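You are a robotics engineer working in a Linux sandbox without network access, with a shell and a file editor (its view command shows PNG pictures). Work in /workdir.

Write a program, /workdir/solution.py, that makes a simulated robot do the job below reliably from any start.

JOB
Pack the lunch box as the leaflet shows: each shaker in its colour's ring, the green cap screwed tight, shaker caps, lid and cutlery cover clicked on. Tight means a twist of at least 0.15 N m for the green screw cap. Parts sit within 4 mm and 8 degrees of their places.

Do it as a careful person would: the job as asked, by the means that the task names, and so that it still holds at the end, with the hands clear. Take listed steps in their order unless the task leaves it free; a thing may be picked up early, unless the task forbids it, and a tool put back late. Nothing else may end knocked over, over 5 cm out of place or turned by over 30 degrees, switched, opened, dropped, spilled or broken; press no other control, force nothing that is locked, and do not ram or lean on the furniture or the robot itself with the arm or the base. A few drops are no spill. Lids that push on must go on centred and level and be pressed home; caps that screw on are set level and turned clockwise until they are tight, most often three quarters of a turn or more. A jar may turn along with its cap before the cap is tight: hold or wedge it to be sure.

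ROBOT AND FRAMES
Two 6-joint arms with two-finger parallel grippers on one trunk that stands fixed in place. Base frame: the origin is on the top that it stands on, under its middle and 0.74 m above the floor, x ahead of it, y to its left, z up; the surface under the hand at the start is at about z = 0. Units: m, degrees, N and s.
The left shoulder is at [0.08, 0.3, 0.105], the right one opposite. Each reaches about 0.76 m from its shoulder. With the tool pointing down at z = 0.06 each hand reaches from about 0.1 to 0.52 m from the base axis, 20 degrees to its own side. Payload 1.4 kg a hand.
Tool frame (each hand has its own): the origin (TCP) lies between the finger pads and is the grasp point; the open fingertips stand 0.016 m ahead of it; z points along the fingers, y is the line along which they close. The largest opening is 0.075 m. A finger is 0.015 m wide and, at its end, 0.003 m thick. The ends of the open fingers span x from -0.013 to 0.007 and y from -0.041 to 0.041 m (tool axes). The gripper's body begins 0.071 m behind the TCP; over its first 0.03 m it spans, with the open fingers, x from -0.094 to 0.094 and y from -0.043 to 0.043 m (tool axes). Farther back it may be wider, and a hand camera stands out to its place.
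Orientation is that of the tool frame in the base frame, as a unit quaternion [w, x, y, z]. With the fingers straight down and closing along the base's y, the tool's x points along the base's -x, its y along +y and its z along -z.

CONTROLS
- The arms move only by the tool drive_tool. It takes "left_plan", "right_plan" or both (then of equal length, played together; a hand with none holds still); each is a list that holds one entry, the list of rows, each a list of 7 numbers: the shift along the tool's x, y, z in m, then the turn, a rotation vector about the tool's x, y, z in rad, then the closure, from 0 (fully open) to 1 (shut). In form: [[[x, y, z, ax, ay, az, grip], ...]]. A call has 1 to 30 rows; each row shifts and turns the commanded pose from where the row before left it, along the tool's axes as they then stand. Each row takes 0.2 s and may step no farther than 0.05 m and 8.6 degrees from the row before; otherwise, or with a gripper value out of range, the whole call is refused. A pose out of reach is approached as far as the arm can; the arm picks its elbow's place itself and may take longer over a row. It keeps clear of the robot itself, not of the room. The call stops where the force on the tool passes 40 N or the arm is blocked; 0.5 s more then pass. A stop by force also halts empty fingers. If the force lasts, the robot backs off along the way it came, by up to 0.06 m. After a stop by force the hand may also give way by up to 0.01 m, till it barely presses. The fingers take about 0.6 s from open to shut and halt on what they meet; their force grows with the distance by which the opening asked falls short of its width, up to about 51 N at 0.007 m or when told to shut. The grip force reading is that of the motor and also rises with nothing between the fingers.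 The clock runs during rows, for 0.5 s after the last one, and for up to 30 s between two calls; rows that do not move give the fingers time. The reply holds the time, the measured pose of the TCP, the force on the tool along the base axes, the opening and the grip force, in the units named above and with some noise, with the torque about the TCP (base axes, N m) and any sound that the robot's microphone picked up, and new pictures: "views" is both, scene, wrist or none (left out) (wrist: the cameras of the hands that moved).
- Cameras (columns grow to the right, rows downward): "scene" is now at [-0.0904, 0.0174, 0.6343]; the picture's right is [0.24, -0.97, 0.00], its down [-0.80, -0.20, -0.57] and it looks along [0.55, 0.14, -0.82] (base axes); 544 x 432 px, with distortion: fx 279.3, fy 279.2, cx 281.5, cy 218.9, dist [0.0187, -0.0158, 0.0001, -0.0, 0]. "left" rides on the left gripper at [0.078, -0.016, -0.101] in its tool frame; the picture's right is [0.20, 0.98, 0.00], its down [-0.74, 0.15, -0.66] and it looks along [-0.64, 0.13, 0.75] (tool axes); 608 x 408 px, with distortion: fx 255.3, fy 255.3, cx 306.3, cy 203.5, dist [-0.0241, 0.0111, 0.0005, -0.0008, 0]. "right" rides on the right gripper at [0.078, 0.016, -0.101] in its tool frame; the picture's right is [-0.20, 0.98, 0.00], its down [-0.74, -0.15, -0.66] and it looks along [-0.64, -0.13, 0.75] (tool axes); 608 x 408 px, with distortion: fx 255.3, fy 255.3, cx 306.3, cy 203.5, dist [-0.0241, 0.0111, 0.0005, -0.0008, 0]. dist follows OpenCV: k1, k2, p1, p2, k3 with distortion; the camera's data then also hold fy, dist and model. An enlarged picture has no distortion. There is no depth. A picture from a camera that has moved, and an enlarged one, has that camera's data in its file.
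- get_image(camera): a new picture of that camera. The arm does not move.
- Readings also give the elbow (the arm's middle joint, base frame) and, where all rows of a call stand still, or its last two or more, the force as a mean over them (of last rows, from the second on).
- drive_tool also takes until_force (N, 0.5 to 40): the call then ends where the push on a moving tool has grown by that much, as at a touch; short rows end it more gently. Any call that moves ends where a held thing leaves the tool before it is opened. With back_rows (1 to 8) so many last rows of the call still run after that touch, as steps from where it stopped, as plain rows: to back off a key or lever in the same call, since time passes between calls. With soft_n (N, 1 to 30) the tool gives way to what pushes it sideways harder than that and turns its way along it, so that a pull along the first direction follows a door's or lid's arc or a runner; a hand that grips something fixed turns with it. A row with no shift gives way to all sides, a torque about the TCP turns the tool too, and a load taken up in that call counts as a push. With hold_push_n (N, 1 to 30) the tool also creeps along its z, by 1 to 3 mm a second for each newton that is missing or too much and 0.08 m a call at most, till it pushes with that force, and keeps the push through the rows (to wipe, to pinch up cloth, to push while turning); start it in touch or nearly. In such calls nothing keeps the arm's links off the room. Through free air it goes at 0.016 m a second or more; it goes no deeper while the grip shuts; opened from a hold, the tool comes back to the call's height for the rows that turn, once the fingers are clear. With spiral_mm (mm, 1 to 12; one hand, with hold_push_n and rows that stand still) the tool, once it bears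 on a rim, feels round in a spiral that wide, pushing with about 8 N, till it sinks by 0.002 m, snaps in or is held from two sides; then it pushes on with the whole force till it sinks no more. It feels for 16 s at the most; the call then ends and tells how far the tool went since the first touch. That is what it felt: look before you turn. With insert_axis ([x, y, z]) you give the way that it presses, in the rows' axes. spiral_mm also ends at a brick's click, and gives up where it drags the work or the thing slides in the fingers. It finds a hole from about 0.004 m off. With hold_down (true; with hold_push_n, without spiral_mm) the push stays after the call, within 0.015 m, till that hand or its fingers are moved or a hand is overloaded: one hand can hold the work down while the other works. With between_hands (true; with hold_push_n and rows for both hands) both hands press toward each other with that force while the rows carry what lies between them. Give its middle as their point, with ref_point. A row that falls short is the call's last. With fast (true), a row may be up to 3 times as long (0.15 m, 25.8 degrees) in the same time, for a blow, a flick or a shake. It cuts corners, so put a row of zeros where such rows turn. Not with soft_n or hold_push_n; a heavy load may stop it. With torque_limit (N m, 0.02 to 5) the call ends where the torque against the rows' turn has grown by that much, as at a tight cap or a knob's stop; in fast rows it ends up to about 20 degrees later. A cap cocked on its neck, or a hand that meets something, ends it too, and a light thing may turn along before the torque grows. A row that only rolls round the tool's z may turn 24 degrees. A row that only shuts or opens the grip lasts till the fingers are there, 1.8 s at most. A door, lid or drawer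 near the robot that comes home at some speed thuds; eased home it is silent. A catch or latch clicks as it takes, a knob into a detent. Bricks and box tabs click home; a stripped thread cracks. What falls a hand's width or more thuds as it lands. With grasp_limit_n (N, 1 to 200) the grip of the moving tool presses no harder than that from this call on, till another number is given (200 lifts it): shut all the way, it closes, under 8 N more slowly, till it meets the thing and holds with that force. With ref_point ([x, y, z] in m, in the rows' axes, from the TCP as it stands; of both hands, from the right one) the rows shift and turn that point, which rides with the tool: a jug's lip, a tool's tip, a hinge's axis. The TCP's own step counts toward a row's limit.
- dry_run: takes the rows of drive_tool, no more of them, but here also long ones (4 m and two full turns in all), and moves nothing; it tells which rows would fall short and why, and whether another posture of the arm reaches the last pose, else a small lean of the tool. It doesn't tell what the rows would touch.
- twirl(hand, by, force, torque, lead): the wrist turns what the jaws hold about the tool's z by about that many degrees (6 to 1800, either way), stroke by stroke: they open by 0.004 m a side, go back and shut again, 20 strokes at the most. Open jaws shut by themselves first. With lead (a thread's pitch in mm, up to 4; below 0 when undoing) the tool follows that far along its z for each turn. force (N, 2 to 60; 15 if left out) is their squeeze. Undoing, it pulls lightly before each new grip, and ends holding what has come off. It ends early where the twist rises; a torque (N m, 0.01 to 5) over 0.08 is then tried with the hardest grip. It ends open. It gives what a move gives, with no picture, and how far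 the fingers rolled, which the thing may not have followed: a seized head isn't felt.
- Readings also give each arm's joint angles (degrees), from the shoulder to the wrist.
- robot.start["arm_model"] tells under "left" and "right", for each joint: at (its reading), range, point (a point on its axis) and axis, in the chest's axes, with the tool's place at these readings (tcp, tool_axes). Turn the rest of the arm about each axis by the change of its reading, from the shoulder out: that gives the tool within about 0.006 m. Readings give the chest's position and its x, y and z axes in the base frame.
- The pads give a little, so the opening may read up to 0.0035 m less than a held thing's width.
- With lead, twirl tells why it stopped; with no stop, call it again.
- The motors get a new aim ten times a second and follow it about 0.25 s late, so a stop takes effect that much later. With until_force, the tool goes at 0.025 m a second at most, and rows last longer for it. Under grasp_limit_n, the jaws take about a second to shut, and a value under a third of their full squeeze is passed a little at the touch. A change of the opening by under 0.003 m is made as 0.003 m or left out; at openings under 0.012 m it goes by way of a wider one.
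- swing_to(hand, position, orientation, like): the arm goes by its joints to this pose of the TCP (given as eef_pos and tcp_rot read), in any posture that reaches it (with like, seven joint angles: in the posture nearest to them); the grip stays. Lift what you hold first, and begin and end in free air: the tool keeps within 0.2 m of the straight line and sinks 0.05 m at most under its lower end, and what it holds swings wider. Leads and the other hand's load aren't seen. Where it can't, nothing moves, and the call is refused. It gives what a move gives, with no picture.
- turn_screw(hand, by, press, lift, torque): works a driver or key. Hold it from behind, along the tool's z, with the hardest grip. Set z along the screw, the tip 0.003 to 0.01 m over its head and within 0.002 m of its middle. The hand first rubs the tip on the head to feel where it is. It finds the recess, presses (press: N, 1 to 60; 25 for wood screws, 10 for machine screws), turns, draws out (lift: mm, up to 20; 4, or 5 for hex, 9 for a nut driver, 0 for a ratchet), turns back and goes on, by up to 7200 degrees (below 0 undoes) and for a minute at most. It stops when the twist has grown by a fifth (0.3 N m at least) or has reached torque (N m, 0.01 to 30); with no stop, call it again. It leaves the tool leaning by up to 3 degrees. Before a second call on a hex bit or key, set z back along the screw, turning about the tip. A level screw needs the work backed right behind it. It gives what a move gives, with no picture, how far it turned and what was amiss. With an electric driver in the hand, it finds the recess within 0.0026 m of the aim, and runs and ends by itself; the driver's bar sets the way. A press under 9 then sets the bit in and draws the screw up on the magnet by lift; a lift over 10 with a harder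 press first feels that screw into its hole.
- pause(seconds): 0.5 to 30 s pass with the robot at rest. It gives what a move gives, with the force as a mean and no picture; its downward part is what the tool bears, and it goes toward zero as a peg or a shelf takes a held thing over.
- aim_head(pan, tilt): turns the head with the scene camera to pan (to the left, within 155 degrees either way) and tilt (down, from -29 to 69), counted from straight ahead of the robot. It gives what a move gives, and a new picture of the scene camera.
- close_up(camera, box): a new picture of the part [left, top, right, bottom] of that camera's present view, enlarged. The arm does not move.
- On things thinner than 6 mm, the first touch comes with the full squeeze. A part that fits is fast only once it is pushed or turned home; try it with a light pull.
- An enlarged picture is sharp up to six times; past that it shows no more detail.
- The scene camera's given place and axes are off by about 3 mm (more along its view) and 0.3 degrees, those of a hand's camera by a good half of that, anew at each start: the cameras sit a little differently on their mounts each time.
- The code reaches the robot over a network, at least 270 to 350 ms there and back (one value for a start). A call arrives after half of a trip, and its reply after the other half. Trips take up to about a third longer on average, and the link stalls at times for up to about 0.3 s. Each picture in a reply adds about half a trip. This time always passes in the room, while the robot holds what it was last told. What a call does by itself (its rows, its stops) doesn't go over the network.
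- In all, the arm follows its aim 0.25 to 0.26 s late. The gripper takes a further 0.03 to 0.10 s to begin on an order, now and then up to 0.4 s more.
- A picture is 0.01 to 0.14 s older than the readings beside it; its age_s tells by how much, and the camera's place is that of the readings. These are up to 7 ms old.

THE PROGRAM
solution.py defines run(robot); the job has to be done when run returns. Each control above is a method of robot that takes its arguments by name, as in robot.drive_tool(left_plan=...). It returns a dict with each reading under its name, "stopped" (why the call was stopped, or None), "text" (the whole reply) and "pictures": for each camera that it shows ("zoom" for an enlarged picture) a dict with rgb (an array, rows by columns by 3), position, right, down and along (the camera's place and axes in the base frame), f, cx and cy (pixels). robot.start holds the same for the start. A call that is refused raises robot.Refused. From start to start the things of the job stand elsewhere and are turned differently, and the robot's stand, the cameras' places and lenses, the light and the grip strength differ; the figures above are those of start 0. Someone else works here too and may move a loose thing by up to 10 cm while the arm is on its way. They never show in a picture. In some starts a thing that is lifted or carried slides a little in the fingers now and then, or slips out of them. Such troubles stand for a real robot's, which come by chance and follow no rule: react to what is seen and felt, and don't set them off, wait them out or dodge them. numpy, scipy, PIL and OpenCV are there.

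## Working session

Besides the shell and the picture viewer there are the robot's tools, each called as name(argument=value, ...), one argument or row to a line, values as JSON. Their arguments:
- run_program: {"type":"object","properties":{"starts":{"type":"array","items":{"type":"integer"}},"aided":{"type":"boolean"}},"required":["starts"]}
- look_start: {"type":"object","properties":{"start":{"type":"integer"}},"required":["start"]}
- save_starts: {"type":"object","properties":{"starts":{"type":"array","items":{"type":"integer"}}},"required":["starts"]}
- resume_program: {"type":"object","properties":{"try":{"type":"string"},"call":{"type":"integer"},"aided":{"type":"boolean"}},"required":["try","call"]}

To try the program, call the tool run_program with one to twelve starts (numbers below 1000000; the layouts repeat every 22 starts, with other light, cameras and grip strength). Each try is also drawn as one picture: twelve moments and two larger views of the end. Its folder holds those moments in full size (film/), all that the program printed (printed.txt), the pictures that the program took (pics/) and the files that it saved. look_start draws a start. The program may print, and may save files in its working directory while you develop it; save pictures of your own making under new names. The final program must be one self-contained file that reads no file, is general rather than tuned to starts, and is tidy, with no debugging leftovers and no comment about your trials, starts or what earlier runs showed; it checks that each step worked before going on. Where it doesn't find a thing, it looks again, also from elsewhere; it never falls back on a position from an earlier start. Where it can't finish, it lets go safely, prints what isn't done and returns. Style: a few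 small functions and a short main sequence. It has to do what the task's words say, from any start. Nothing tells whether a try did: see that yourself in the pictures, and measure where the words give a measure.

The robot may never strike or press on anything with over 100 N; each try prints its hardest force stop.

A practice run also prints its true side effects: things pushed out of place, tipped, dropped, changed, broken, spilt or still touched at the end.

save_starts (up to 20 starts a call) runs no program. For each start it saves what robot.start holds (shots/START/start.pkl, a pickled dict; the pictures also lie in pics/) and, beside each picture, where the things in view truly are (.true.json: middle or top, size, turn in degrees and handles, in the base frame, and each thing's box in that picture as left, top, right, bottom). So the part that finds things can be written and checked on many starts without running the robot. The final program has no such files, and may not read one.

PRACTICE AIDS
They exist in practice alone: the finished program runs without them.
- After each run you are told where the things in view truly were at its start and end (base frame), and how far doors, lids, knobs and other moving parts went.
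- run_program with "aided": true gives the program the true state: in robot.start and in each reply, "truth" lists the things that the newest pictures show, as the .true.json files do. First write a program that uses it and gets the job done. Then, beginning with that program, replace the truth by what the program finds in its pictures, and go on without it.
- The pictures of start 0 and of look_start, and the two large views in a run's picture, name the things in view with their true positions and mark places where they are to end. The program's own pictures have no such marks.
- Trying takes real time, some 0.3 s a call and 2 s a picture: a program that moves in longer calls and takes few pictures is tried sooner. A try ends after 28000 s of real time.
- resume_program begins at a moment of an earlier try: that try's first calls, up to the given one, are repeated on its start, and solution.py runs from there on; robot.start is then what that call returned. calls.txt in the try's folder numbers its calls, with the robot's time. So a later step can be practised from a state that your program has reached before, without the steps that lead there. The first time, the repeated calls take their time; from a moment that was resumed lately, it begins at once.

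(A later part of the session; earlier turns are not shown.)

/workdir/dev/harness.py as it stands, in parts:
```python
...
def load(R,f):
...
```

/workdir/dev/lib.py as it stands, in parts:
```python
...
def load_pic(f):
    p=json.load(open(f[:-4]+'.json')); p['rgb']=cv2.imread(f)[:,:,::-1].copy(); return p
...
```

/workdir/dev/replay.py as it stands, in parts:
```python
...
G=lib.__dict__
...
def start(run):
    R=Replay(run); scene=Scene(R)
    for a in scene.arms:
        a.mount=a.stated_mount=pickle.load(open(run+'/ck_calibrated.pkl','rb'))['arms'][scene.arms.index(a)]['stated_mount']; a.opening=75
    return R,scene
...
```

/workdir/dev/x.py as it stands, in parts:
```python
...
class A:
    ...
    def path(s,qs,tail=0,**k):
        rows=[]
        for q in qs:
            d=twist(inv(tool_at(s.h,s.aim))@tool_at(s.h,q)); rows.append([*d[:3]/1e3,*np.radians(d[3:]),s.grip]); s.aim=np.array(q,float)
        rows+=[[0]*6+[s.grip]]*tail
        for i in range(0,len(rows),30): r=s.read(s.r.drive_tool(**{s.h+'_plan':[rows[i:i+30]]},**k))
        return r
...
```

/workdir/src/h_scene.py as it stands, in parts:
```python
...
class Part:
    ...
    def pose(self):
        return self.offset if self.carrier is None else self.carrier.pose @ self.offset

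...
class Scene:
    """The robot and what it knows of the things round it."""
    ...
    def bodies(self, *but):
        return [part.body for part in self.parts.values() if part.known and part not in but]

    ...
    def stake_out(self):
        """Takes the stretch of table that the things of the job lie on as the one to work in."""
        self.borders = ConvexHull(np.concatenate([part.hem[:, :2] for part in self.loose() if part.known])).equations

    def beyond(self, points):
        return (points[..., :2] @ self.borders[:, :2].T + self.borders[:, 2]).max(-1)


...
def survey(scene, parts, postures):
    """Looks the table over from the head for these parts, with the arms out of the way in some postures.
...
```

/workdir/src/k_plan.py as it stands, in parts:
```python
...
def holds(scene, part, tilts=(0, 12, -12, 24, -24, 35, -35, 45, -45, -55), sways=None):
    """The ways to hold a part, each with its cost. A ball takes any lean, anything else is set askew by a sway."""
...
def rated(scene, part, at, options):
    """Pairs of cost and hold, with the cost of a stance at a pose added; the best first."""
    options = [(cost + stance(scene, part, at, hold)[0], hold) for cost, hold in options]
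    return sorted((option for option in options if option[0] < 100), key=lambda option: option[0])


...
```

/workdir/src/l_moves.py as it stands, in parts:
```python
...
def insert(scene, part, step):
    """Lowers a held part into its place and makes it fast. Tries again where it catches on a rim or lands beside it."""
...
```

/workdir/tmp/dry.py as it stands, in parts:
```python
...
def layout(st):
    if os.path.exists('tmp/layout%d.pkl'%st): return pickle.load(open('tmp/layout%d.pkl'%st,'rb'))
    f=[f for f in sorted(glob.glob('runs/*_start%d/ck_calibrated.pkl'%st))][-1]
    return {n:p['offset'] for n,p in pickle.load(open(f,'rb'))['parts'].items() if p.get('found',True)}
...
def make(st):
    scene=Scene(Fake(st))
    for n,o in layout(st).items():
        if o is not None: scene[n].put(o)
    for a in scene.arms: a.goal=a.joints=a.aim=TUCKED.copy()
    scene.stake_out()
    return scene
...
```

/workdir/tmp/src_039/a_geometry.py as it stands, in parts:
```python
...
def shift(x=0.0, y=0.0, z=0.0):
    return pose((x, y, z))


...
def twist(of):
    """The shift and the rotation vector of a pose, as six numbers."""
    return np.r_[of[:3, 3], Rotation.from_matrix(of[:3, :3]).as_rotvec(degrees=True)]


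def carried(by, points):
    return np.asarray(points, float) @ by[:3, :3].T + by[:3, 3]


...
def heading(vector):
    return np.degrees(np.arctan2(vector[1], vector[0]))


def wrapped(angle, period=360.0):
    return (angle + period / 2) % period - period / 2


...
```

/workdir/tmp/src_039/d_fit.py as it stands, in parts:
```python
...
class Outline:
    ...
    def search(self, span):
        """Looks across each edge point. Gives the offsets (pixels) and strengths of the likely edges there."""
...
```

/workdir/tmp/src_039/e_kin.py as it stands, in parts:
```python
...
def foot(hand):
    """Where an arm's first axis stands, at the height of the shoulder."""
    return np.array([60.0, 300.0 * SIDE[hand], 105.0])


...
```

```bash
cd /workdir/tmp/w; cat > ../rep2.py <<'E'
"""Replays get_ready from the pictures of a run that has no log."""
import sys; sys.path.insert(0,'/workdir/dev')
from replay import *
G['note']=lambda *a:0
class Rep2:
    Refused=KeyError; n=0
    def __init__(s,run):
        s.start=pickle.load(open('/workdir/shots/0/start.pkl','rb'))
        s.files=sorted(glob.glob(run+'/pics/*.png'),key=lambda f:int(os.path.basename(f).split('_')[0]))[3:]; s.k=0
        s.start['pictures']={h:load_pic(f'{run}/pics/000_{h}.png') for h in('left','right')}
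    def pop(s,**k):
        f=s.files[s.k]; s.k+=1
        return dict(pictures={f[:-4].split('_')[-1]:load_pic(f)})
    get_image=close_up=aim_head=pop
def surveyed(run):
    R=Rep2('/workdir/runs/'+run); scene=Scene(R); views=survey(scene,scene.parts.values(),[PARKED]); return scene,views
if __name__=='__main__':
  for run in sys.argv[1:]:
    scene,views=surveyed(run)
    print(run,{n:tuple(int(v) for v in twist(p.pose)[[0,1,5]].round()) if p.known else None for n,p in scene.parts.items()})
    pickle.dump({n:p.pose for n,p in scene.parts.items() if p.known},open('lay_%s.pkl'%run,'wb'))
E
python3 ../rep2.py 045_start20 045_start42 & python3 ../rep2.py 045_start21 045_start43; wait; cat /workdir/src/e_kin.py; sed -n 60,118p /workdir/src/b_solids.py
```

```text
045_start20 {'leaflet': (535, 468, 1), 'box': (251, 580, -161), 'lid': (132, 808, -2), 'cover': (488, 893, 16), 'rack': (460, 441, -94), 'long divider': (482, 439, -94), 'short divider': (438, 442, -94), 'board': (340, -99, 0), 'tray': (399, 214, -90), 'dish': (485, 205, 90), 'ice pack': (290, 218, -3), 'pot': (289, 93, 0), 'frittata 1': (567, 203, 20), 'frittata 2': (156, 219, 25), 'tomato 1': (328, 375, 0), 'tomato 2': (514, 139, 0), 'tomato 3': (398, 50, 0), 'salt shaker': None, 'pepper shaker': (384, 326, 0), 'green cap': (564, 89, 0), 'white cap': (160, 440, 0), 'black cap': (275, 411, 0), 'spoon': (476, 689, -98), 'fork': (423, 694, -98), 'rest': (450, 690, -98)}
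045_start42 {'leaflet': (553, 473, 1), 'box': (257, 591, -160), 'lid': (140, 827, -2), 'cover': (503, 914, 16), 'rack': (474, 450, -94), 'long divider': (496, 448, -94), 'short divider': (452, 451, -94), 'board': (338, -106, -90), 'tray': (408, 222, 90), 'dish': (499, 208, 89), 'ice pack': (300, 223, -3), 'pot': (297, 95, 0), 'frittata 1': (164, 224, 24), 'frittata 2': (584, 208, 21), 'tomato 1': (339, 383, 0), 'tomato 2': (409, 52, 0), 'tomato 3': (528, 142, 0), 'salt shaker': None, 'pepper shaker': (396, 332, 0), 'green cap': (577, 91, 0), 'white cap': (168, 450, 0), 'black cap': (284, 420, 0), 'spoon': (492, 704, -98), 'fork': (439, 710, -99), 'rest': (465, 706, -99)}
045_start21 {'leaflet': (543, 353, 2), 'box': (307, 381, -93), 'lid': (280, 637, 1), 'cover': (554, 741, 8), 'rack': (455, 367, -86), 'long divider': (477, 368, -86), 'short divider': (433, 365, -86), 'board': (338, -203, 0), 'tray': (375, 151, 85), 'dish': (488, 103, 90), 'ice pack': (151, 160, 49), 'pot': None, 'frittata 1': (241, 102, -16), 'frittata 2': (412, 195, 21), 'tomato 1': (324, 37, 0), 'tomato 2': (298, 96, 0), 'tomato 3': (575, 89, 0), 'salt shaker': (310, 175, 0), 'pepper shaker': (83, 44, 0), 'green cap': (258, -10, 0), 'white cap': (519, -59, 0), 'black cap': (148, -49, 0), 'spoon': (490, 578, -89), 'fork': (437, 576, -89), 'rest': (463, 576, -89)}
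045_start43 {'leaflet': (537, 355, 1), 'box': (301, 380, -93), 'lid': (276, 634, 1), 'cover': (546, 734, 8), 'rack': (448, 364, -86), 'long divider': (470, 365, -86), 'short divider': (426, 363, -86), 'board': (337, -197, 0), 'tray': (370, 153, 85), 'dish': (481, 105, 89), 'ice pack': (147, 162, 49), 'pot': None, 'frittata 1': (238, 107, -16), 'frittata 2': (405, 192, 18), 'tomato 1': (570, 93, 0), 'tomato 2': (320, 42, 0), 'tomato 3': (293, 98, 0), 'salt shaker': (305, 174, 0), 'pepper shaker': (80, 45, 0), 'green cap': (255, -5, 0), 'white cap': (511, -56, 0), 'black cap': (144, -47, 0), 'spoon': (483, 574, -90), 'fork': (430, 572, -90), 'rest': (456, 572, -90)}
# ---------------------------------------------------------------- kinematics

SIDE = {'left': 1, 'right': -1}
LOWEST = np.array([-148, -88, 20, -88, 2, -118])
HIGHEST = np.array([173, 118, 175, 88, 178, 118])
DOWN, HEAD = turn(y=180), (-160, 0, 640, 1)
UPPER_ARM, FOREARM, WRIST_DROP, TOOL = 264.0, (245.0, 60.0), 74.0, (44.0, 0.0, 166.3)


def foot(hand):
    """Where an arm's first axis stands, at the height of the shoulder."""
    return np.array([60.0, 300.0 * SIDE[hand], 105.0])


def links(hand, joints):
    """The poses of shoulder, elbow, wrist, hand and tool."""
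    side = SIDE[hand]
    shoulder = pose(foot(hand), (0, 0, -side * joints[0])) @ pose((20, 0, 0), (0, joints[1], 0))
    elbow = shoulder @ pose((0, 0, UPPER_ARM), (0, joints[2] - 90, 0))
    wrist = elbow @ pose((FOREARM[0], 0, FOREARM[1]), (0, joints[3] - 90, 0))
    palm = wrist @ pose((0, 0, -WRIST_DROP), (side * (joints[4] - 90), 0, 0)) @ turn(z=side * joints[5]) @ DOWN
    return shoulder, elbow, wrist, palm, palm @ pose(TOOL)


def tool_at(hand, joints):
    return links(hand, joints)[-1]


def joints_for(hand, tool):
    """The joint angles for a tool pose; beyond the arm's length the elbow comes out below its range."""
    side = SIDE[hand]
    palm = carried(tool, np.negative(TOOL)) - foot(hand)
    yaw = heading(palm)
    axes = turn(z=-yaw) @ tool @ DOWN
    pitch, sway, roll = heading(axes[2::-2, 2]), -np.degrees(np.arcsin(axes[1, 2])), heading(axes[1, 1::-1])
    out = norm(palm[:2]) - 20 + WRIST_DROP * np.sin(np.radians(pitch))
    up = palm[2] + WRIST_DROP * np.cos(np.radians(pitch))
    upper, fore, span = UPPER_ARM, norm(FOREARM), np.hypot(out, up)
    shoulder = np.degrees(np.arctan2(out, up) - np.arccos(np.clip((upper ** 2 + span ** 2 - fore ** 2) / (2 * upper * span), -1, 1)))
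    elbow = np.degrees(np.arccos(np.clip((span ** 2 - upper ** 2 - fore ** 2) / (2 * upper * fore), -1, 1))) + heading(FOREARM)
    elbow -= max(span - upper - fore, 0)
    return np.array([-side * yaw, shoulder, elbow, pitch + 180 - shoulder - elbow, 90 + side * sway, side * roll])


def burden(joints):
    """The torque of the arm's own weight at each joint, in N m."""
    upper, fore, pitch = np.radians(np.cumsum(joints[1:4]) - (0, 90, 180))
    wrist = -1.6 * np.sin(pitch)
    elbow = wrist + 4.9 * np.cos(fore) + 1.45 * np.sin(fore)
    return np.array([0, elbow + 8.1 * np.sin(upper), elbow, wrist, 0.63 * np.cos(np.radians(joints[4])) * np.cos(pitch), 0])


# What the robot's own guard keeps the left arm from: rods, each with its two ends and how much thinner it is than a foot.
RODS = np.array([*(rod for y in (-300, 300) for rod in ((60, y, 0, 60, y, 119, 0), (60, y - 68, 38, 60, y + 68, 38, 14))),
                 (19, 0, 40, -163, 0, 480, 33), (4, 0, 30, 4, 0, 31, 10), (60, -300, 105, 48, -254, 360, 10)])


def crowding(joints, opening):
    """How much room either arm has in a posture, before the guard keeps it from the stand or from the other arm."""
    _, _, wrist, _, tool = links('left', joints)
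    balls = [(x, side * y, z) for x, y, z in ((-4, opening / 2, 5), (1, opening / 2 + 18, -60), (-69, 45, -65)) for side in (-1, 1)]
    ways = np.r_[carried(tool, [*balls, (90, -21, -103)]), carried(wrist, [(22, 10, -26)])][:, None] - RODS[:, :3]
    rods = RODS[:, 3:6] - RODS[:, :3]
    ways -= rods * np.clip((ways * rods).sum(2) / (rods * rods).sum(1), 0, 1)[..., None]
    return ((norm(ways, axis=2) + RODS[:, 6]).min(1) - (79, 79, 80, 80, 93, 93, 79, 133)).min()


def finger(side):
    """A finger's cross-sections from tip to root, its inner face at y = 0."""
    return [block(7 - back, thick, z, z, (7 + back) / 2, side * thick / 2)[::2]
            for z, back, thick in ((16, -5, 2.5), (-16, -37, 7.5), (-54, -75, 24), (-72, -96, 24))]


FINGERS = {side: [Solid('robot', np.vstack(finger(side)[:2])), Solid('robot', np.vstack(finger(side)[1:]))] for side in (-1, 1)}
FINGERTIPS = [Solid('black', [(x, side * (37.7 + y), z) for z, back, thick in ((15.5, -3, 2), (13, -6.6, 3), (-16, -30, 7.5))
                              for x in (6.3, back) for y in (0, thick)]) for side in (-1, 1)]
PAD = np.array([(x, 0, z) for z in np.arange(15.5, -12, -1) for x in np.arange(6, max(z - 19, -13), -1)])
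PALM = [Solid('robot', block(106, 92, -95, -70, -43)), Solid('robot', drum(30, -200, -95, -44))]
LIMBS = [[Solid('robot', block(80, 80, -40, 304))], [Solid('robot', block(325, 76, -38, 98, 122))],
         [Solid('robot', block(130, 80, -105, 35, 30))]]
STAND = [*(Solid('robot', points) for y in (-300, 300) for points in (drum(42, 0, 140, 60, y), block(72, 202, 0, 6, 60, y))),
         Solid('robot', drum(55, 0, 20)), Solid('robot', np.r_[drum(28, 0, 1), drum(28, 480, 481, -125)])]


def hand_bodies(tool, opening):
    return [(PALM, tool)] + [(FINGERS[side], tool @ shift(y=side * opening / 2)) for side in (-1, 1)]


def hand_points(hand, opening):
    """Points all over a hand, and how far to keep things from each."""
    points = []
    for z in (16, 11, 5, -1, -8, -16, -28, -40, -54):
        back, thick = z - 21, np.interp(z, (-54, -16, 16), (24, 7.5, 2.5))
        for x in np.linspace(7, back, 2 + int((7 - back) / (6.5 if z > -20 else 14))):
            points += [(x, side * (opening / 2 + thick), z, max(-z / 12, 0)) for side in (-1, 1)]
    points += [(x, y * max(40, opening / 2 + 20), -72, 12) for x in (-90, -44, 3) for y in (-1, 0, 1)]
    points = np.array([*points, (89, -16 * SIDE[hand], -116, 26), (40, -8 * SIDE[hand], -122, 14), (-44, 0, -130, 38),
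                       (-44, 0, -185, 45), (-44, 0, -240, 50)])
    return points[:, :3], points[:, 3]
        """How far unit rays go to this solid (infinite where they miss it), and its normal there."""
        depth, normal = np.full(len(rays), np.inf), np.zeros((len(rays), 3))
        way = self.middle - eye
        near = way @ way - (rays @ way) ** 2 < self.radius ** 2
        if near.any():
            enter, leave, facing, _ = self._span(self.planes[0], eye, rays[near])
            if len(self.planes) > 1:
                first, last, _, inner = self._span(self.planes[1], eye, rays[near])
                through = (first <= enter + 0.01) & (last > enter)
                enter, facing = np.where(through, last, enter), np.where(through[:, None], inner, facing)
            depth[near], normal[near] = np.where((enter < leave - 0.01) & (enter > 0), enter, np.inf), facing
        return depth, normal

    def distance(self, points):
        """How far points lie outside this solid, at the least."""
        outside = [(points @ planes[:, :3].T + planes[:, 3]).max(-1) for planes in self.planes]
        return outside[0] if len(outside) == 1 else np.maximum(outside[0], -outside[1])

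    def rim(self, count):
        """Points round the footprint: their places, their outward normals, and the solid's bottom and top there."""
        corners = self.points[ConvexHull(self.points[:, :2]).vertices, :2]
        sides = np.roll(corners, -1, 0) - corners
        lengths = norm(sides, axis=1)
        ends = np.sqrt(lengths).cumsum()
        mark = (np.arange(count) + 0.5) * ends[-1] / count
        side = np.searchsorted(ends, mark)
        places = corners[side] + sides[side] * (1 - (ends[side] - mark) / np.sqrt(lengths[side]))[:, None]
        normals = sides[side, ::-1] * (1, -1) / lengths[side, None]
        spans = [self._span(self.planes[0], np.r_[point, 0], np.array([[0, 0, 1.0]]))[:2] for point in places - 1.2 * normals]
        return places, normals, np.array(spans)[..., 0]


def cast(bodies, eye, rays):
    """Traces unit rays to bodies (pairs of solids and pose). Gives depth, colour name and normal for each ray."""
    depth, colour, normal = np.full(len(rays), np.inf), np.full(len(rays), 'wood', 'U8'), np.zeros((len(rays), 3))
    for solids, at in bodies:
        own_eye, own_rays = carried(inv(at), eye), rays @ at[:3, :3]
        for solid in solids:
            reach, facing = solid.hit(own_eye, own_rays)
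            nearer = reach < depth
            depth[nearer], colour[nearer], normal[nearer] = reach[nearer], solid.colour, facing[nearer] @ at[:3, :3].T
    return depth, colour, normal


def clearance(points, margins, bodies):
    """For each set of points: how far all of them keep from the table and from the bodies, beyond their margins.
    Those with a small margin, such as the fingertips, may go right down to the table."""
    gaps = points[..., 2] - margins + 8 * (margins < 5)
    low, high = (points - margins[:, None]).min((0, 1)) - 20, (points + margins[:, None]).max((0, 1)) + 20
    for solids, at in bodies:
        for solid in solids:
            corners = carried(at, solid.points)
            if (corners.min(0) > high).any() or (corners.max(0) < low).any():
                continue
            near = ((points - carried(at, solid.middle)) ** 2).sum(-1) < (solid.radius + margins + 20) ** 2
            if near.any():
                apart = solid.distance(carried(inv(at), points[near])) - np.broadcast_to(margins, near.shape)[near]
                gaps[near] = np.minimum(gaps[near], apart)
    return np.minimum(gaps.min(-1), 20)
```

```bash
cd /workdir; python3 - <<'E'
import sys; sys.path.insert(0,'dev')
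from lib import *
a=pickle.load(open('tmp/w/lay_045_start20.pkl','rb')); a['salt shaker']=shift(96,421,0); a['cover']=pose((492,896,0),(0,0,17)); a['lid']=pose((135,810,0),(0,0,-2)); a['white cap']=shift(163,442,0)
pickle.dump(a,open('tmp/layout20.pkl','wb'))
a=pickle.load(open('tmp/w/lay_045_start21.pkl','rb')); a['pot']=shift(111,417,0); pickle.dump(a,open('tmp/layout21.pkl','wb'))
E
python3 tmp/dry.py 20 & python3 tmp/dry.py 21; wait; python3 - <<'E'
import sys; sys.path.insert(0,'tmp'); sys.argv=['x']
from dry import *
for st in range(22):
    L=layout(st); near=sorted((round(min(norm(L[n][:2,3]-foot(h)[:2]) for h in SIDE)),n,L[n][:2,3].round().tolist()) for n in L if L[n] is not None and THINGS[n].holds)
    print(st,near[0],near[1],near[-1], [n for n in THINGS if L.get(n) is None])
E
```

```text
20 [ 251.  580. -161.] 18s 523 calls | longD 2 l12.0 | shortD 6 l24.0 | F1 13 l35.0 | F2 4 l0.0 | ice pack 4 l0.0 | T1 1 l0.0 | T2 7 l11.87 | T3 1 l0.0 | pepper 1 l0.0 | salt 12 l-24.0 | pot 2 l12.0 | black cap 0 l0.0 | white cap 1 l0.0 | green cap 8 l24.0 | lid 12 l0.14* | lid 0 l0.0 | spoon 24 l35.0 | fork 24 l35.0 !!draw -2.133333333333333 [-63.  59.  51.  16.  86.  87.] [418. 885.  54.] [-57. -94.] !!draw -2.833333333333333 [-63.  52.  48.  54.  88.  86.] [364. 796.  59.] [-104.  -35.] | cover 9 l35.0
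21 [307. 381. -93.] 19s 514 calls | longD 3 l12.0 | shortD 6 l24.0 | F1 4 l12.0 | F2 4 l0.0 | ice pack 4 l0.0 | T1 1 l0.0 | T2 1 l0.0 | T3 6 l0.13 | pepper 2 l0.0 | salt 0 l0.0 | pot 4 l0.0 | black cap 1 l0.0 | white cap 10 r-12.0* | white cap 0 l0.0 | green cap 1 l0.0 | lid 0 l0.0 | spoon 21 l24.0 | fork 19 l12.0 !!draw -3.833333333333333 [-39.  56.  40.  57.  92. -86.] [488. 708.  59.] [-101.  -44.] | cover 6 l35.0
0 (133, 'salt shaker', [121.0, 182.0]) (176, 'pot', [127.0, -137.0]) (636, 'cover', [595.0, 643.0]) []
1 (177, 'green cap', [136.0, -141.0]) (177, 'pot', [82.0, 125.0]) (605, 'cover', [549.0, 655.0]) []
2 (163, 'white cap', [89.0, 140.0]) (176, 'salt shaker', [180.0, 172.0]) (620, 'cover', [543.0, 688.0]) []
3 (109, 'green cap', [166.0, 273.0]) (156, 'pot', [172.0, 191.0]) (612, 'cover', [362.0, 832.0]) ['pepper shaker']
4 (109, 'black cap', [133.0, -220.0]) (142, 'green cap', [147.0, -412.0]) (526, 'white cap', [534.0, -529.0]) []
5 (152, 'ice pack', [182.0, -209.0]) (205, 'box', [241.0, 205.0]) (593, 'black cap', [637.0, -166.0]) []
6 (187, 'ice pack', [170.0, 149.0]) (201, 'box', [251.0, 362.0]) (628, 'cover', [489.0, 758.0]) []
7 (155, 'green cap', [155.0, 177.0]) (155, 'white cap', [121.0, -157.0]) (561, 'cover', [591.0, 481.0]) []
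8 (135, 'black cap', [162.0, -212.0]) (180, 'white cap', [181.0, -167.0]) (542, 'ice pack', [600.0, -344.0]) []
9 (167, 'pot', [149.0, 159.0]) (180, 'ice pack', [127.0, -132.0]) (626, 'pepper shaker', [618.0, 16.0]) []
10 (150, 'green cap', [174.0, -203.0]) (182, 'salt shaker', [162.0, 150.0]) (536, 'cover', [528.0, 562.0]) []
11 (148, 'green cap', [208.0, -311.0]) (218, 'white cap', [277.0, -320.0]) (564, 'tomato 2', [623.0, -272.0]) []
12 (177, 'frittata 1', [220.0, 224.0]) (190, 'salt shaker', [158.0, 138.0]) (586, 'tomato 2', [609.0, 95.0]) []
13 (172, 'green cap', [72.0, 129.0]) (192, 'pepper shaker', [251.0, 285.0]) (730, 'cover', [526.0, 862.0]) []
14 (152, 'frittata 1', [164.0, 189.0]) (158, 'pot', [78.0, 143.0]) (638, 'cover', [585.0, 663.0]) []
15 (172, 'green cap', [139.0, 147.0]) (207, 'salt shaker', [213.0, 160.0]) (602, 'cover', [582.0, 599.0]) []
16 (108, 'green cap', [-43.0, 266.0]) (125, 'pot', [172.0, 355.0]) (715, 'cover', [410.0, 924.0]) []
17 (111, 'green cap', [154.0, 359.0]) (158, 'ice pack', [134.0, 160.0]) (626, 'white cap', [618.0, 16.0]) []
18 (152, 'green cap', [185.0, -213.0]) (164, 'ice pack', [71.0, 137.0]) (620, 'cover', [621.0, 563.0]) []
19 (134, 'pepper shaker', [191.0, -271.0]) (204, 'black cap', [255.0, -239.0]) (578, 'tomato 3', [620.0, -159.0]) []
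20 (125, 'frittata 2', [156.0, 219.0]) (126, 'salt shaker', [96.0, 421.0]) (736, 'cover', [492.0, 896.0]) []
21 (128, 'pot', [111.0, 417.0]) (167, 'ice pack', [151.0, 160.0]) (663, 'cover', [554.0, 741.0]) []
```

```bash
cd /workdir/tmp/w; cat > ../q.py <<'E'
import sys; sys.path.insert(0,'/workdir/tmp')
from rep2 import *
for run,n in(('045_start20','salt shaker'),('045_start42','salt shaker'),('045_start43','pot')):
    scene,views=surveyed(run); scene.stake_out(); p=scene[n]
    print(run,[(round(m,2),at[:2,3].round().tolist(),round(scene.beyond(at[:3,3]))) for m,at,v in search(views,p.kind,0,np.array((250,0)),1000,scene.bodies())])
out=[]
for st in range(22):
    L={n:o for n,o in (pickle.load(open('/workdir/tmp/layout%d.pkl'%st,'rb')) if os.path.exists('/workdir/tmp/layout%d.pkl'%st) else {n:p['offset'] for n,p in pickle.load(open(sorted(glob.glob('/workdir/runs/*_start%d/ck_calibrated.pkl'%st))[-1],'rb'))['parts'].items() if p.get('found',True)}).items() if o is not None and THINGS[n].holds}
    for n in L:
        eq=ConvexHull(np.concatenate([carried(o,THINGS[m].hem)[:,:2] for m,o in L.items() if m!=n])).equations
        out.append((round((eq[:,:2]@L[n][:2,3]+eq[:,2]).max()),n,st))
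print(sorted(o for o in out if o[1] not in('cover','lid'))[-12:],sorted(out)[-4:])
E
python3 ../q.py; sed -n 11,90p /workdir/src/d_fit.py
```

```text
045_start20 [(np.float64(0.51), [728.0, -496.0], 584), (np.float64(0.46), [732.0, -524.0], 612), (np.float64(0.45), [726.0, -527.0], 615), (np.float64(0.41), [553.0, -463.0], 520), (np.float64(0.4), [555.0, -464.0], 522), (np.float64(0.39), [235.0, -698.0], 752), (np.float64(0.35), [208.0, -724.0], 783), (np.float64(0.34), [234.0, -646.0], 701), (np.float64(0.33), [231.0, -700.0], 755), (np.float64(0.31), [235.0, -597.0], 653), (np.float64(0.29), [555.0, -300.0], 361), (np.float64(0.28), [557.0, -301.0], 362)]
045_start42 [(np.float64(0.51), [743.0, -416.0], 511), (np.float64(0.48), [754.0, -511.0], 603), (np.float64(0.47), [760.0, -509.0], 603), (np.float64(0.47), [748.0, -541.0], 631), (np.float64(0.47), [569.0, -473.0], 532), (np.float64(0.46), [240.0, -660.0], 717), (np.float64(0.45), [753.0, -539.0], 631), (np.float64(0.44), [243.0, -711.0], 767), (np.float64(0.42), [216.0, -741.0], 802), (np.float64(0.4), [238.0, -715.0], 772), (np.float64(0.39), [242.0, -610.0], 668), (np.float64(0.39), [755.0, -389.0], 490)]
045_start43 [(np.float64(0.23), [746.0, -364.0], 375), (np.float64(0.2), [591.0, -431.0], 371), (np.float64(0.2), [592.0, -589.0], 526), (np.float64(0.2), [612.0, -384.0], 330), (np.float64(0.19), [773.0, -392.0], 413), (np.float64(0.18), [606.0, -390.0], 333), (np.float64(0.17), [773.0, -391.0], 413), (np.float64(0.17), [599.0, -440.0], 381)]
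[(102, 'ice pack', 8), (102, 'salt shaker', 17), (103, 'tomato 1', 6), (108, 'salt shaker', 4), (110, 'white cap', 21), (121, 'frittata 2', 16), (123, 'white cap', 1), (125, 'pot', 0), (131, 'tomato 3', 19), (133, 'pepper shaker', 9), (165, 'tomato 3', 3), (187, 'black cap', 5)] [(172, 'cover', 4), (173, 'cover', 13), (187, 'black cap', 5), (197, 'cover', 2)]
class View:
    """A picture without distortion, with its camera's pose and what of the robot may hide things in it."""

    def __init__(self, picture):
        self.focal = np.array([picture['f'], picture.get('fy', picture['f'])])
        self.centre = np.array([picture['cx'], picture['cy']])
        self.lens = np.array([[self.focal[0], 0, self.centre[0]], [0, self.focal[1], self.centre[1]], [0, 0, 1]])
        self.rgb = picture['rgb']
        if picture.get('dist') is not None:
            self.rgb = cv2.undistort(self.rgb, self.lens, np.array(picture['dist'], float))
        self.size = np.array(self.rgb.shape[1::-1])
        self.smooth = cv2.GaussianBlur(np.float32(self.rgb), (0, 0), 0.7)
        axes = Rotation.from_matrix(np.c_[picture['right'], picture['down'], picture['along']])
        self.pose = pose(1000 * np.array(picture['position']), axes.as_rotvec(degrees=True))
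        self.screens, self._likeness = [], {}

    @cached_property
    def tint(self):
        """The picture's tints less that of the table, which is found as the one that explains most wood and paper."""
        whole = tints(self.smooth)
        ground = self.at_height(np.mgrid[:self.size[1]:8, :self.size[0]:8].transpose(1, 2, 0)[..., ::-1], 0)
        near = norm(ground - (250, 150, 0), axis=2) < 800
        tint = whole[::8, ::8][near | (near.mean() < 0.1)]
        guesses = np.mgrid[0.02:0.33:0.02, -0.5:-0.19:0.02].reshape(2, -1).T
        bare, paper = (cdist(guesses + offset, tint[:, 1:]) < 0.05 for offset in ((0, 0), (-0.1, 0.19)))
        best = ((bare.sum(1) + 0.8 * paper.sum(1) + 20) * np.exp(-50 * ((guesses - (0.18, -0.33)) ** 2).sum(1))).argmax()
        wood = np.r_[np.median(tint[:, 0]) + 0.3, guesses[best]]
        near = tint[(norm(tint[:, 1:] - wood[1:], axis=1) < 0.06) & (tint[:, 0] > wood[0] - 1)]
        return whole - np.float32(np.median(near, 0) if len(near) > 100 else wood)

    def likeness(self, colour):
        """A picture of how well each pixel matches a colour, from 0 to 100."""
        if colour not in self._likeness:
            tint, spread = np.float32(COLOURS[colour])
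            off = cv2.transform(np.square((self.tint - tint) / spread), np.ones((1, 3)))
            self._likeness[colour] = np.int16(100 / (1 + (off / 6) ** 3))
        return self._likeness[colour]

    def shows(self, colour, points):
        """How well the picture matches a colour at rows of points, from 0 to 1; -1 outside the picture."""
        local = cv2.transform(np.float32(points), self.lens @ inv(self.pose)[:3])
        depth = np.maximum(local[..., 2], 1e-3)
        found = cv2.remap(self.likeness(colour), local[..., 0] / depth, local[..., 1] / depth, cv2.INTER_NEAREST, borderValue=-100)
        return found / np.float32(100)

    @property
    def eye(self):
        return self.pose[:3, 3]

    def pixels(self, points):
        local = carried(inv(self.pose), points)
        return local[..., :2] / np.maximum(local[..., 2:], 1e-3) * self.focal + self.centre

    def rays(self, pixels):
        flat = (np.asarray(pixels, float) - self.centre) / self.focal
        rays = np.concatenate([flat, np.ones_like(flat[..., :1])], -1) @ self.pose[:3, :3].T
        return rays / norm(rays, axis=-1, keepdims=True)

    def at_height(self, pixels, z):
        rays = self.rays(pixels)
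        return self.eye + rays * (z - self.eye[2]) / np.minimum(rays[..., 2:], -1e-3)

    def inside(self, pixels, margin=4):
        return ((pixels > margin) & (pixels < self.size - 1 - margin)).all(-1)

    def hidden(self, points):
        ways = np.reshape(points, (-1, 3)) - self.eye
        return cast(self.screens, self.eye, ways / norm(ways, axis=1, keepdims=True))[0] < norm(ways, axis=1)

    def crop(self, points):
        """The box in the picture to enlarge for these points."""
        pixels = np.clip(self.pixels(points), 0, self.size)
        half = self.size * np.clip((np.ptp(pixels, axis=0) + 24) / self.size, 1 / 6, 1).max() / 2
        middle = np.clip((pixels.min(0) + pixels.max(0)) / 2, half, self.size - half)
        return [int(edge) for edge in np.r_[middle - half, middle + half]]

    def sample(self, pixels):
        pixels = np.float32(pixels)
        return cv2.remap(self.smooth, pixels[..., 0], pixels[..., 1], cv2.INTER_LINEAR, borderMode=cv2.BORDER_REPLICATE)
```

```bash
cd /workdir; python3 - <<'E'
import sys; sys.path.insert(0,'tmp'); sys.argv=['x']
from dry import *
for st in range(22):
    L=layout(st); lf=L['leaflet']; P=np.array([carried(inv(lf),L[n][:3,3])[:2] for n in L if L[n] is not None and THINGS[n].holds])
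    print(st,twist(lf)[[0,1,5]].round(),P.min(0).round(),P.max(0).round(),norm(P,axis=1).max().round(),norm(P+(200,0),axis=1).max().round(),L['board'][:2,3].round() if L.get('board') is not None else None)
E
```

```text
0 [548. 251.   1.] [-452. -407.] [ 52. 392.] 572.0 465.0 [ 339. -302.]
1 [539. 262.   2.] [-462. -401.] [ 21. 393.] 569.0 451.0 [ 340. -302.]
2 [548. 252.   1.] [-461. -379.] [  3. 436.] 530.0 481.0 [ 340. -299.]
3 [547. 486.   1.] [-405. -437.] [ 69. 349.] 567.0 465.0 [ 333. -107.]
4 [543. -98.   2.] [-472. -430.] [ 34. 402.] 627.0 494.0 [ 342. -706.]
5 [541. 147.  -1.] [-432. -367.] [101. 419.] 505.0 434.0 [ 334. -412.]
6 [548. 349.  -0.] [-486. -399.] [ 97. 409.] 570.0 444.0 [ 337. -201.]
7 [548. 135.   3.] [-440. -360.] [ 59. 343.] 517.0 430.0 [ 345. -404.]
8 [552.  -1.   3.] [-399. -344.] [ 33. 470.] 471.0 498.0 [ 346. -503.]
9 [534. 358.  -1.] [-438. -508.] [ 88. 336.] 637.0 535.0 [ 334. -308.]
10 [551. 156.   1.] [-472. -388.] [ 10. 406.] 520.0 445.0 [ 344. -399.]
11 [551.  33.   1.] [-416. -347.] [ 65. 409.] 486.0 458.0 [ 345. -506.]
12 [541. 369.   1.] [-388. -423.] [ 65. 304.] 495.0 426.0 [ 335. -202.]
13 [547. 431.   1.] [-480. -376.] [ 31. 432.] 563.0 469.0 [ 331. -107.]
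14 [545. 338.   2.] [-473. -369.] [ 50. 348.] 576.0 437.0 [ 339. -205.]
15 [541. 253.   2.] [-431. -384.] [ 52. 344.] 514.0 451.0 [ 340. -300.]
16 [443. 553.  -2.] [-477. -436.] [ 38. 370.] 629.0 497.0 [242. -48.]
17 [543. 346.  -2.] [-404. -439.] [ 85. 376.] 593.0 482.0 [ 337. -252.]
18 [558. 153.  -0.] [-486. -409.] [ 62. 411.] 542.0 487.0 [ 338. -409.]
19 [552. 151.   0.] [-418. -419.] [ 66. 396.] 555.0 452.0 [ 342. -405.]
20 [535. 468.   1.] [-440. -416.] [ 29. 429.] 527.0 458.0 [340. -99.]
21 [543. 353.   2.] [-470. -411.] [ 23. 388.] 564.0 447.0 [ 338. -203.]
```

```bash
cd /workdir; grep -h -A8 -E "^plan .*\.(14|86|26|74)\)" runs/03[3-9]*/log.txt runs/04*/log.txt | grep -E "^plan .*\.(14|86|26|74)\)|grasp|Trouble" | cut -c1-110 | head -40; python3 - <<'E'
import sys; sys.path.insert(0,'tmp'); sys.argv=['x']
from dry import *
for st in range(22):
    scene=make(st); p=scene['lid']; t=rated(scene,p,p.steady,holds(scene,p)); h=min(SIDE,key=lambda h:norm(p.pose[:3,3]-foot(h)))
    print(st,round(norm(p.pose[:2,3]-foot(h)[:2])),round(wrapped(heading(p.pose[:,0])-heading(p.pose[:3,3]-foot(h)),180)),[(round(c,1),x.tilt) for c,x in t[:1]],end=' | ')
E
```

```text
plan spoon 57.7 ('left', -23.86) [220. 620.   0.] 7.3 18.2
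  grasp spoon [-2.2 -1.4  4.3  0.2  0.1 -0.2] opening 10.6 10 24.6
plan ice pack 18.5 ('left', 24.14) [340. 400.  60.] 6.8 3.6
  grasp ice pack [-1.2  0.1 -1.4 -0.3 -0.2  0.1] opening 48.9 46 24.9
plan ice pack 16.3 ('right', 0.14) [160.  20.  90.] 4.5 3.6
  grasp ice pack [-0.2 -0.6 -0.4 -0.2 -0.1  0.1] opening 49.5 46 21.1
plan spoon 42.9 ('left', -23.86) [260. 600.   0.] 7.2 18.2
  grasp spoon [ 0.3  0.4 -0.3 -0.2  0.1  0. ] opening 9.4 10 33.1
plan ice pack 16.1 ('right', 0.14) [160. -20.  90.] 4.5 3.6
  grasp ice pack [ 0.  -0.8 -0.5 -0.1 -0.1 -0.1] opening 49.7 46 21.1
plan ice pack 18.4 ('left', 24.14) [240. 600.  60.] 6.8 3.6
  grasp ice pack [ 0.1 -0.3 -0.1 -0.   0.2 -0.2] opening 49.6 46 22.9
plan ice pack 16.1 ('right', 0.14) [160. -20.  90.] 4.5 3.6
  grasp ice pack [-0.7  1.7 -3.8 -0.6  0.1  0.2] opening 49.0 46 21.2
plan ice pack 18.2 ('left', 12.14) [340. 400.  30.] 6.6 3.6
Trouble: the left hand cannot get there with the ice pack
plan ice pack 18.4 ('left', 24.14) [340. 400.  30.] 6.8 3.6
  grasp ice pack [ 0.9 -0.5  0.9 -0.  -0.1 -0. ] opening 49.2 46 24.1
plan ice pack 16.1 ('right', 0.14) [180. -20.  90.] 4.5 3.6
  grasp ice pack [-0.   0.3 -0.8 -0.1  0.1 -0.1] opening 49.3 46 26.7
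plan spoon 36.2 ('left', -11.86) [240. 620.   0.] 7.3 18.2
Trouble: the left hand cannot get there with the spoon
plan spoon 40.0 ('left', -23.86) [240. 620.   0.] 7.3 18.2
  grasp spoon [-1.3 -0.6  1.8 -0.  -0.2  0.1] opening 9.4 10 32.9
plan ice pack 18.4 ('left', 24.14) [360. 400.  30.] 6.8 3.6
  grasp ice pack [ 0.9 -0.1 -1.1 -0.1  0.1 -0.1] opening 49.1 46 25.0
plan frittata 1 25.3 ('right', 45.14) [140.  40.   0.] 13.2 4.0
  grasp frittata 1 [-0.1  0.  -0.3 -0.1  0.1 -0.3] opening 45.3 43 4.7
0 341 49 [(np.float64(0.1), 0)] | 1 300 -20 [(np.float64(0.0), 0)] | 2 296 48 [(np.float64(0.1), 0)] | 3 440 67 [(np.float64(0.6), 0)] | 4 244 -36 [(np.float64(0.0), 0)] | 5 228 39 [(np.float64(0.0), 0)] | 6 445 6 [(np.float64(0.6), 12)] | 7 255 19 [(np.float64(0.0), 0)] | 8 221 -87 [(np.float64(0.3), 0)] | 9 337 33 [(np.float64(0.0), 0)] | 10 276 21 [(np.float64(0.0), 0)] | 11 256 68 [(np.float64(0.2), 0)] | 12 379 -13 [(np.float64(0.0), 0)] | 13 452 77 [(np.float64(0.5), 0)] | 14 404 -22 [(np.float64(0.7), 12)] | 15 313 -65 [(np.float64(0.2), 0)] | 16 517 31 [(np.float64(2.6), 24)] | 17 313 -57 [(np.float64(0.1), 0)] | 18 266 -13 [(np.float64(0.0), 0)] | 19 204 43 [(np.float64(0.1), 0)] | 20 515 -84 [] | 21 403 -56 [(np.float64(0.3), 0)] | 
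```

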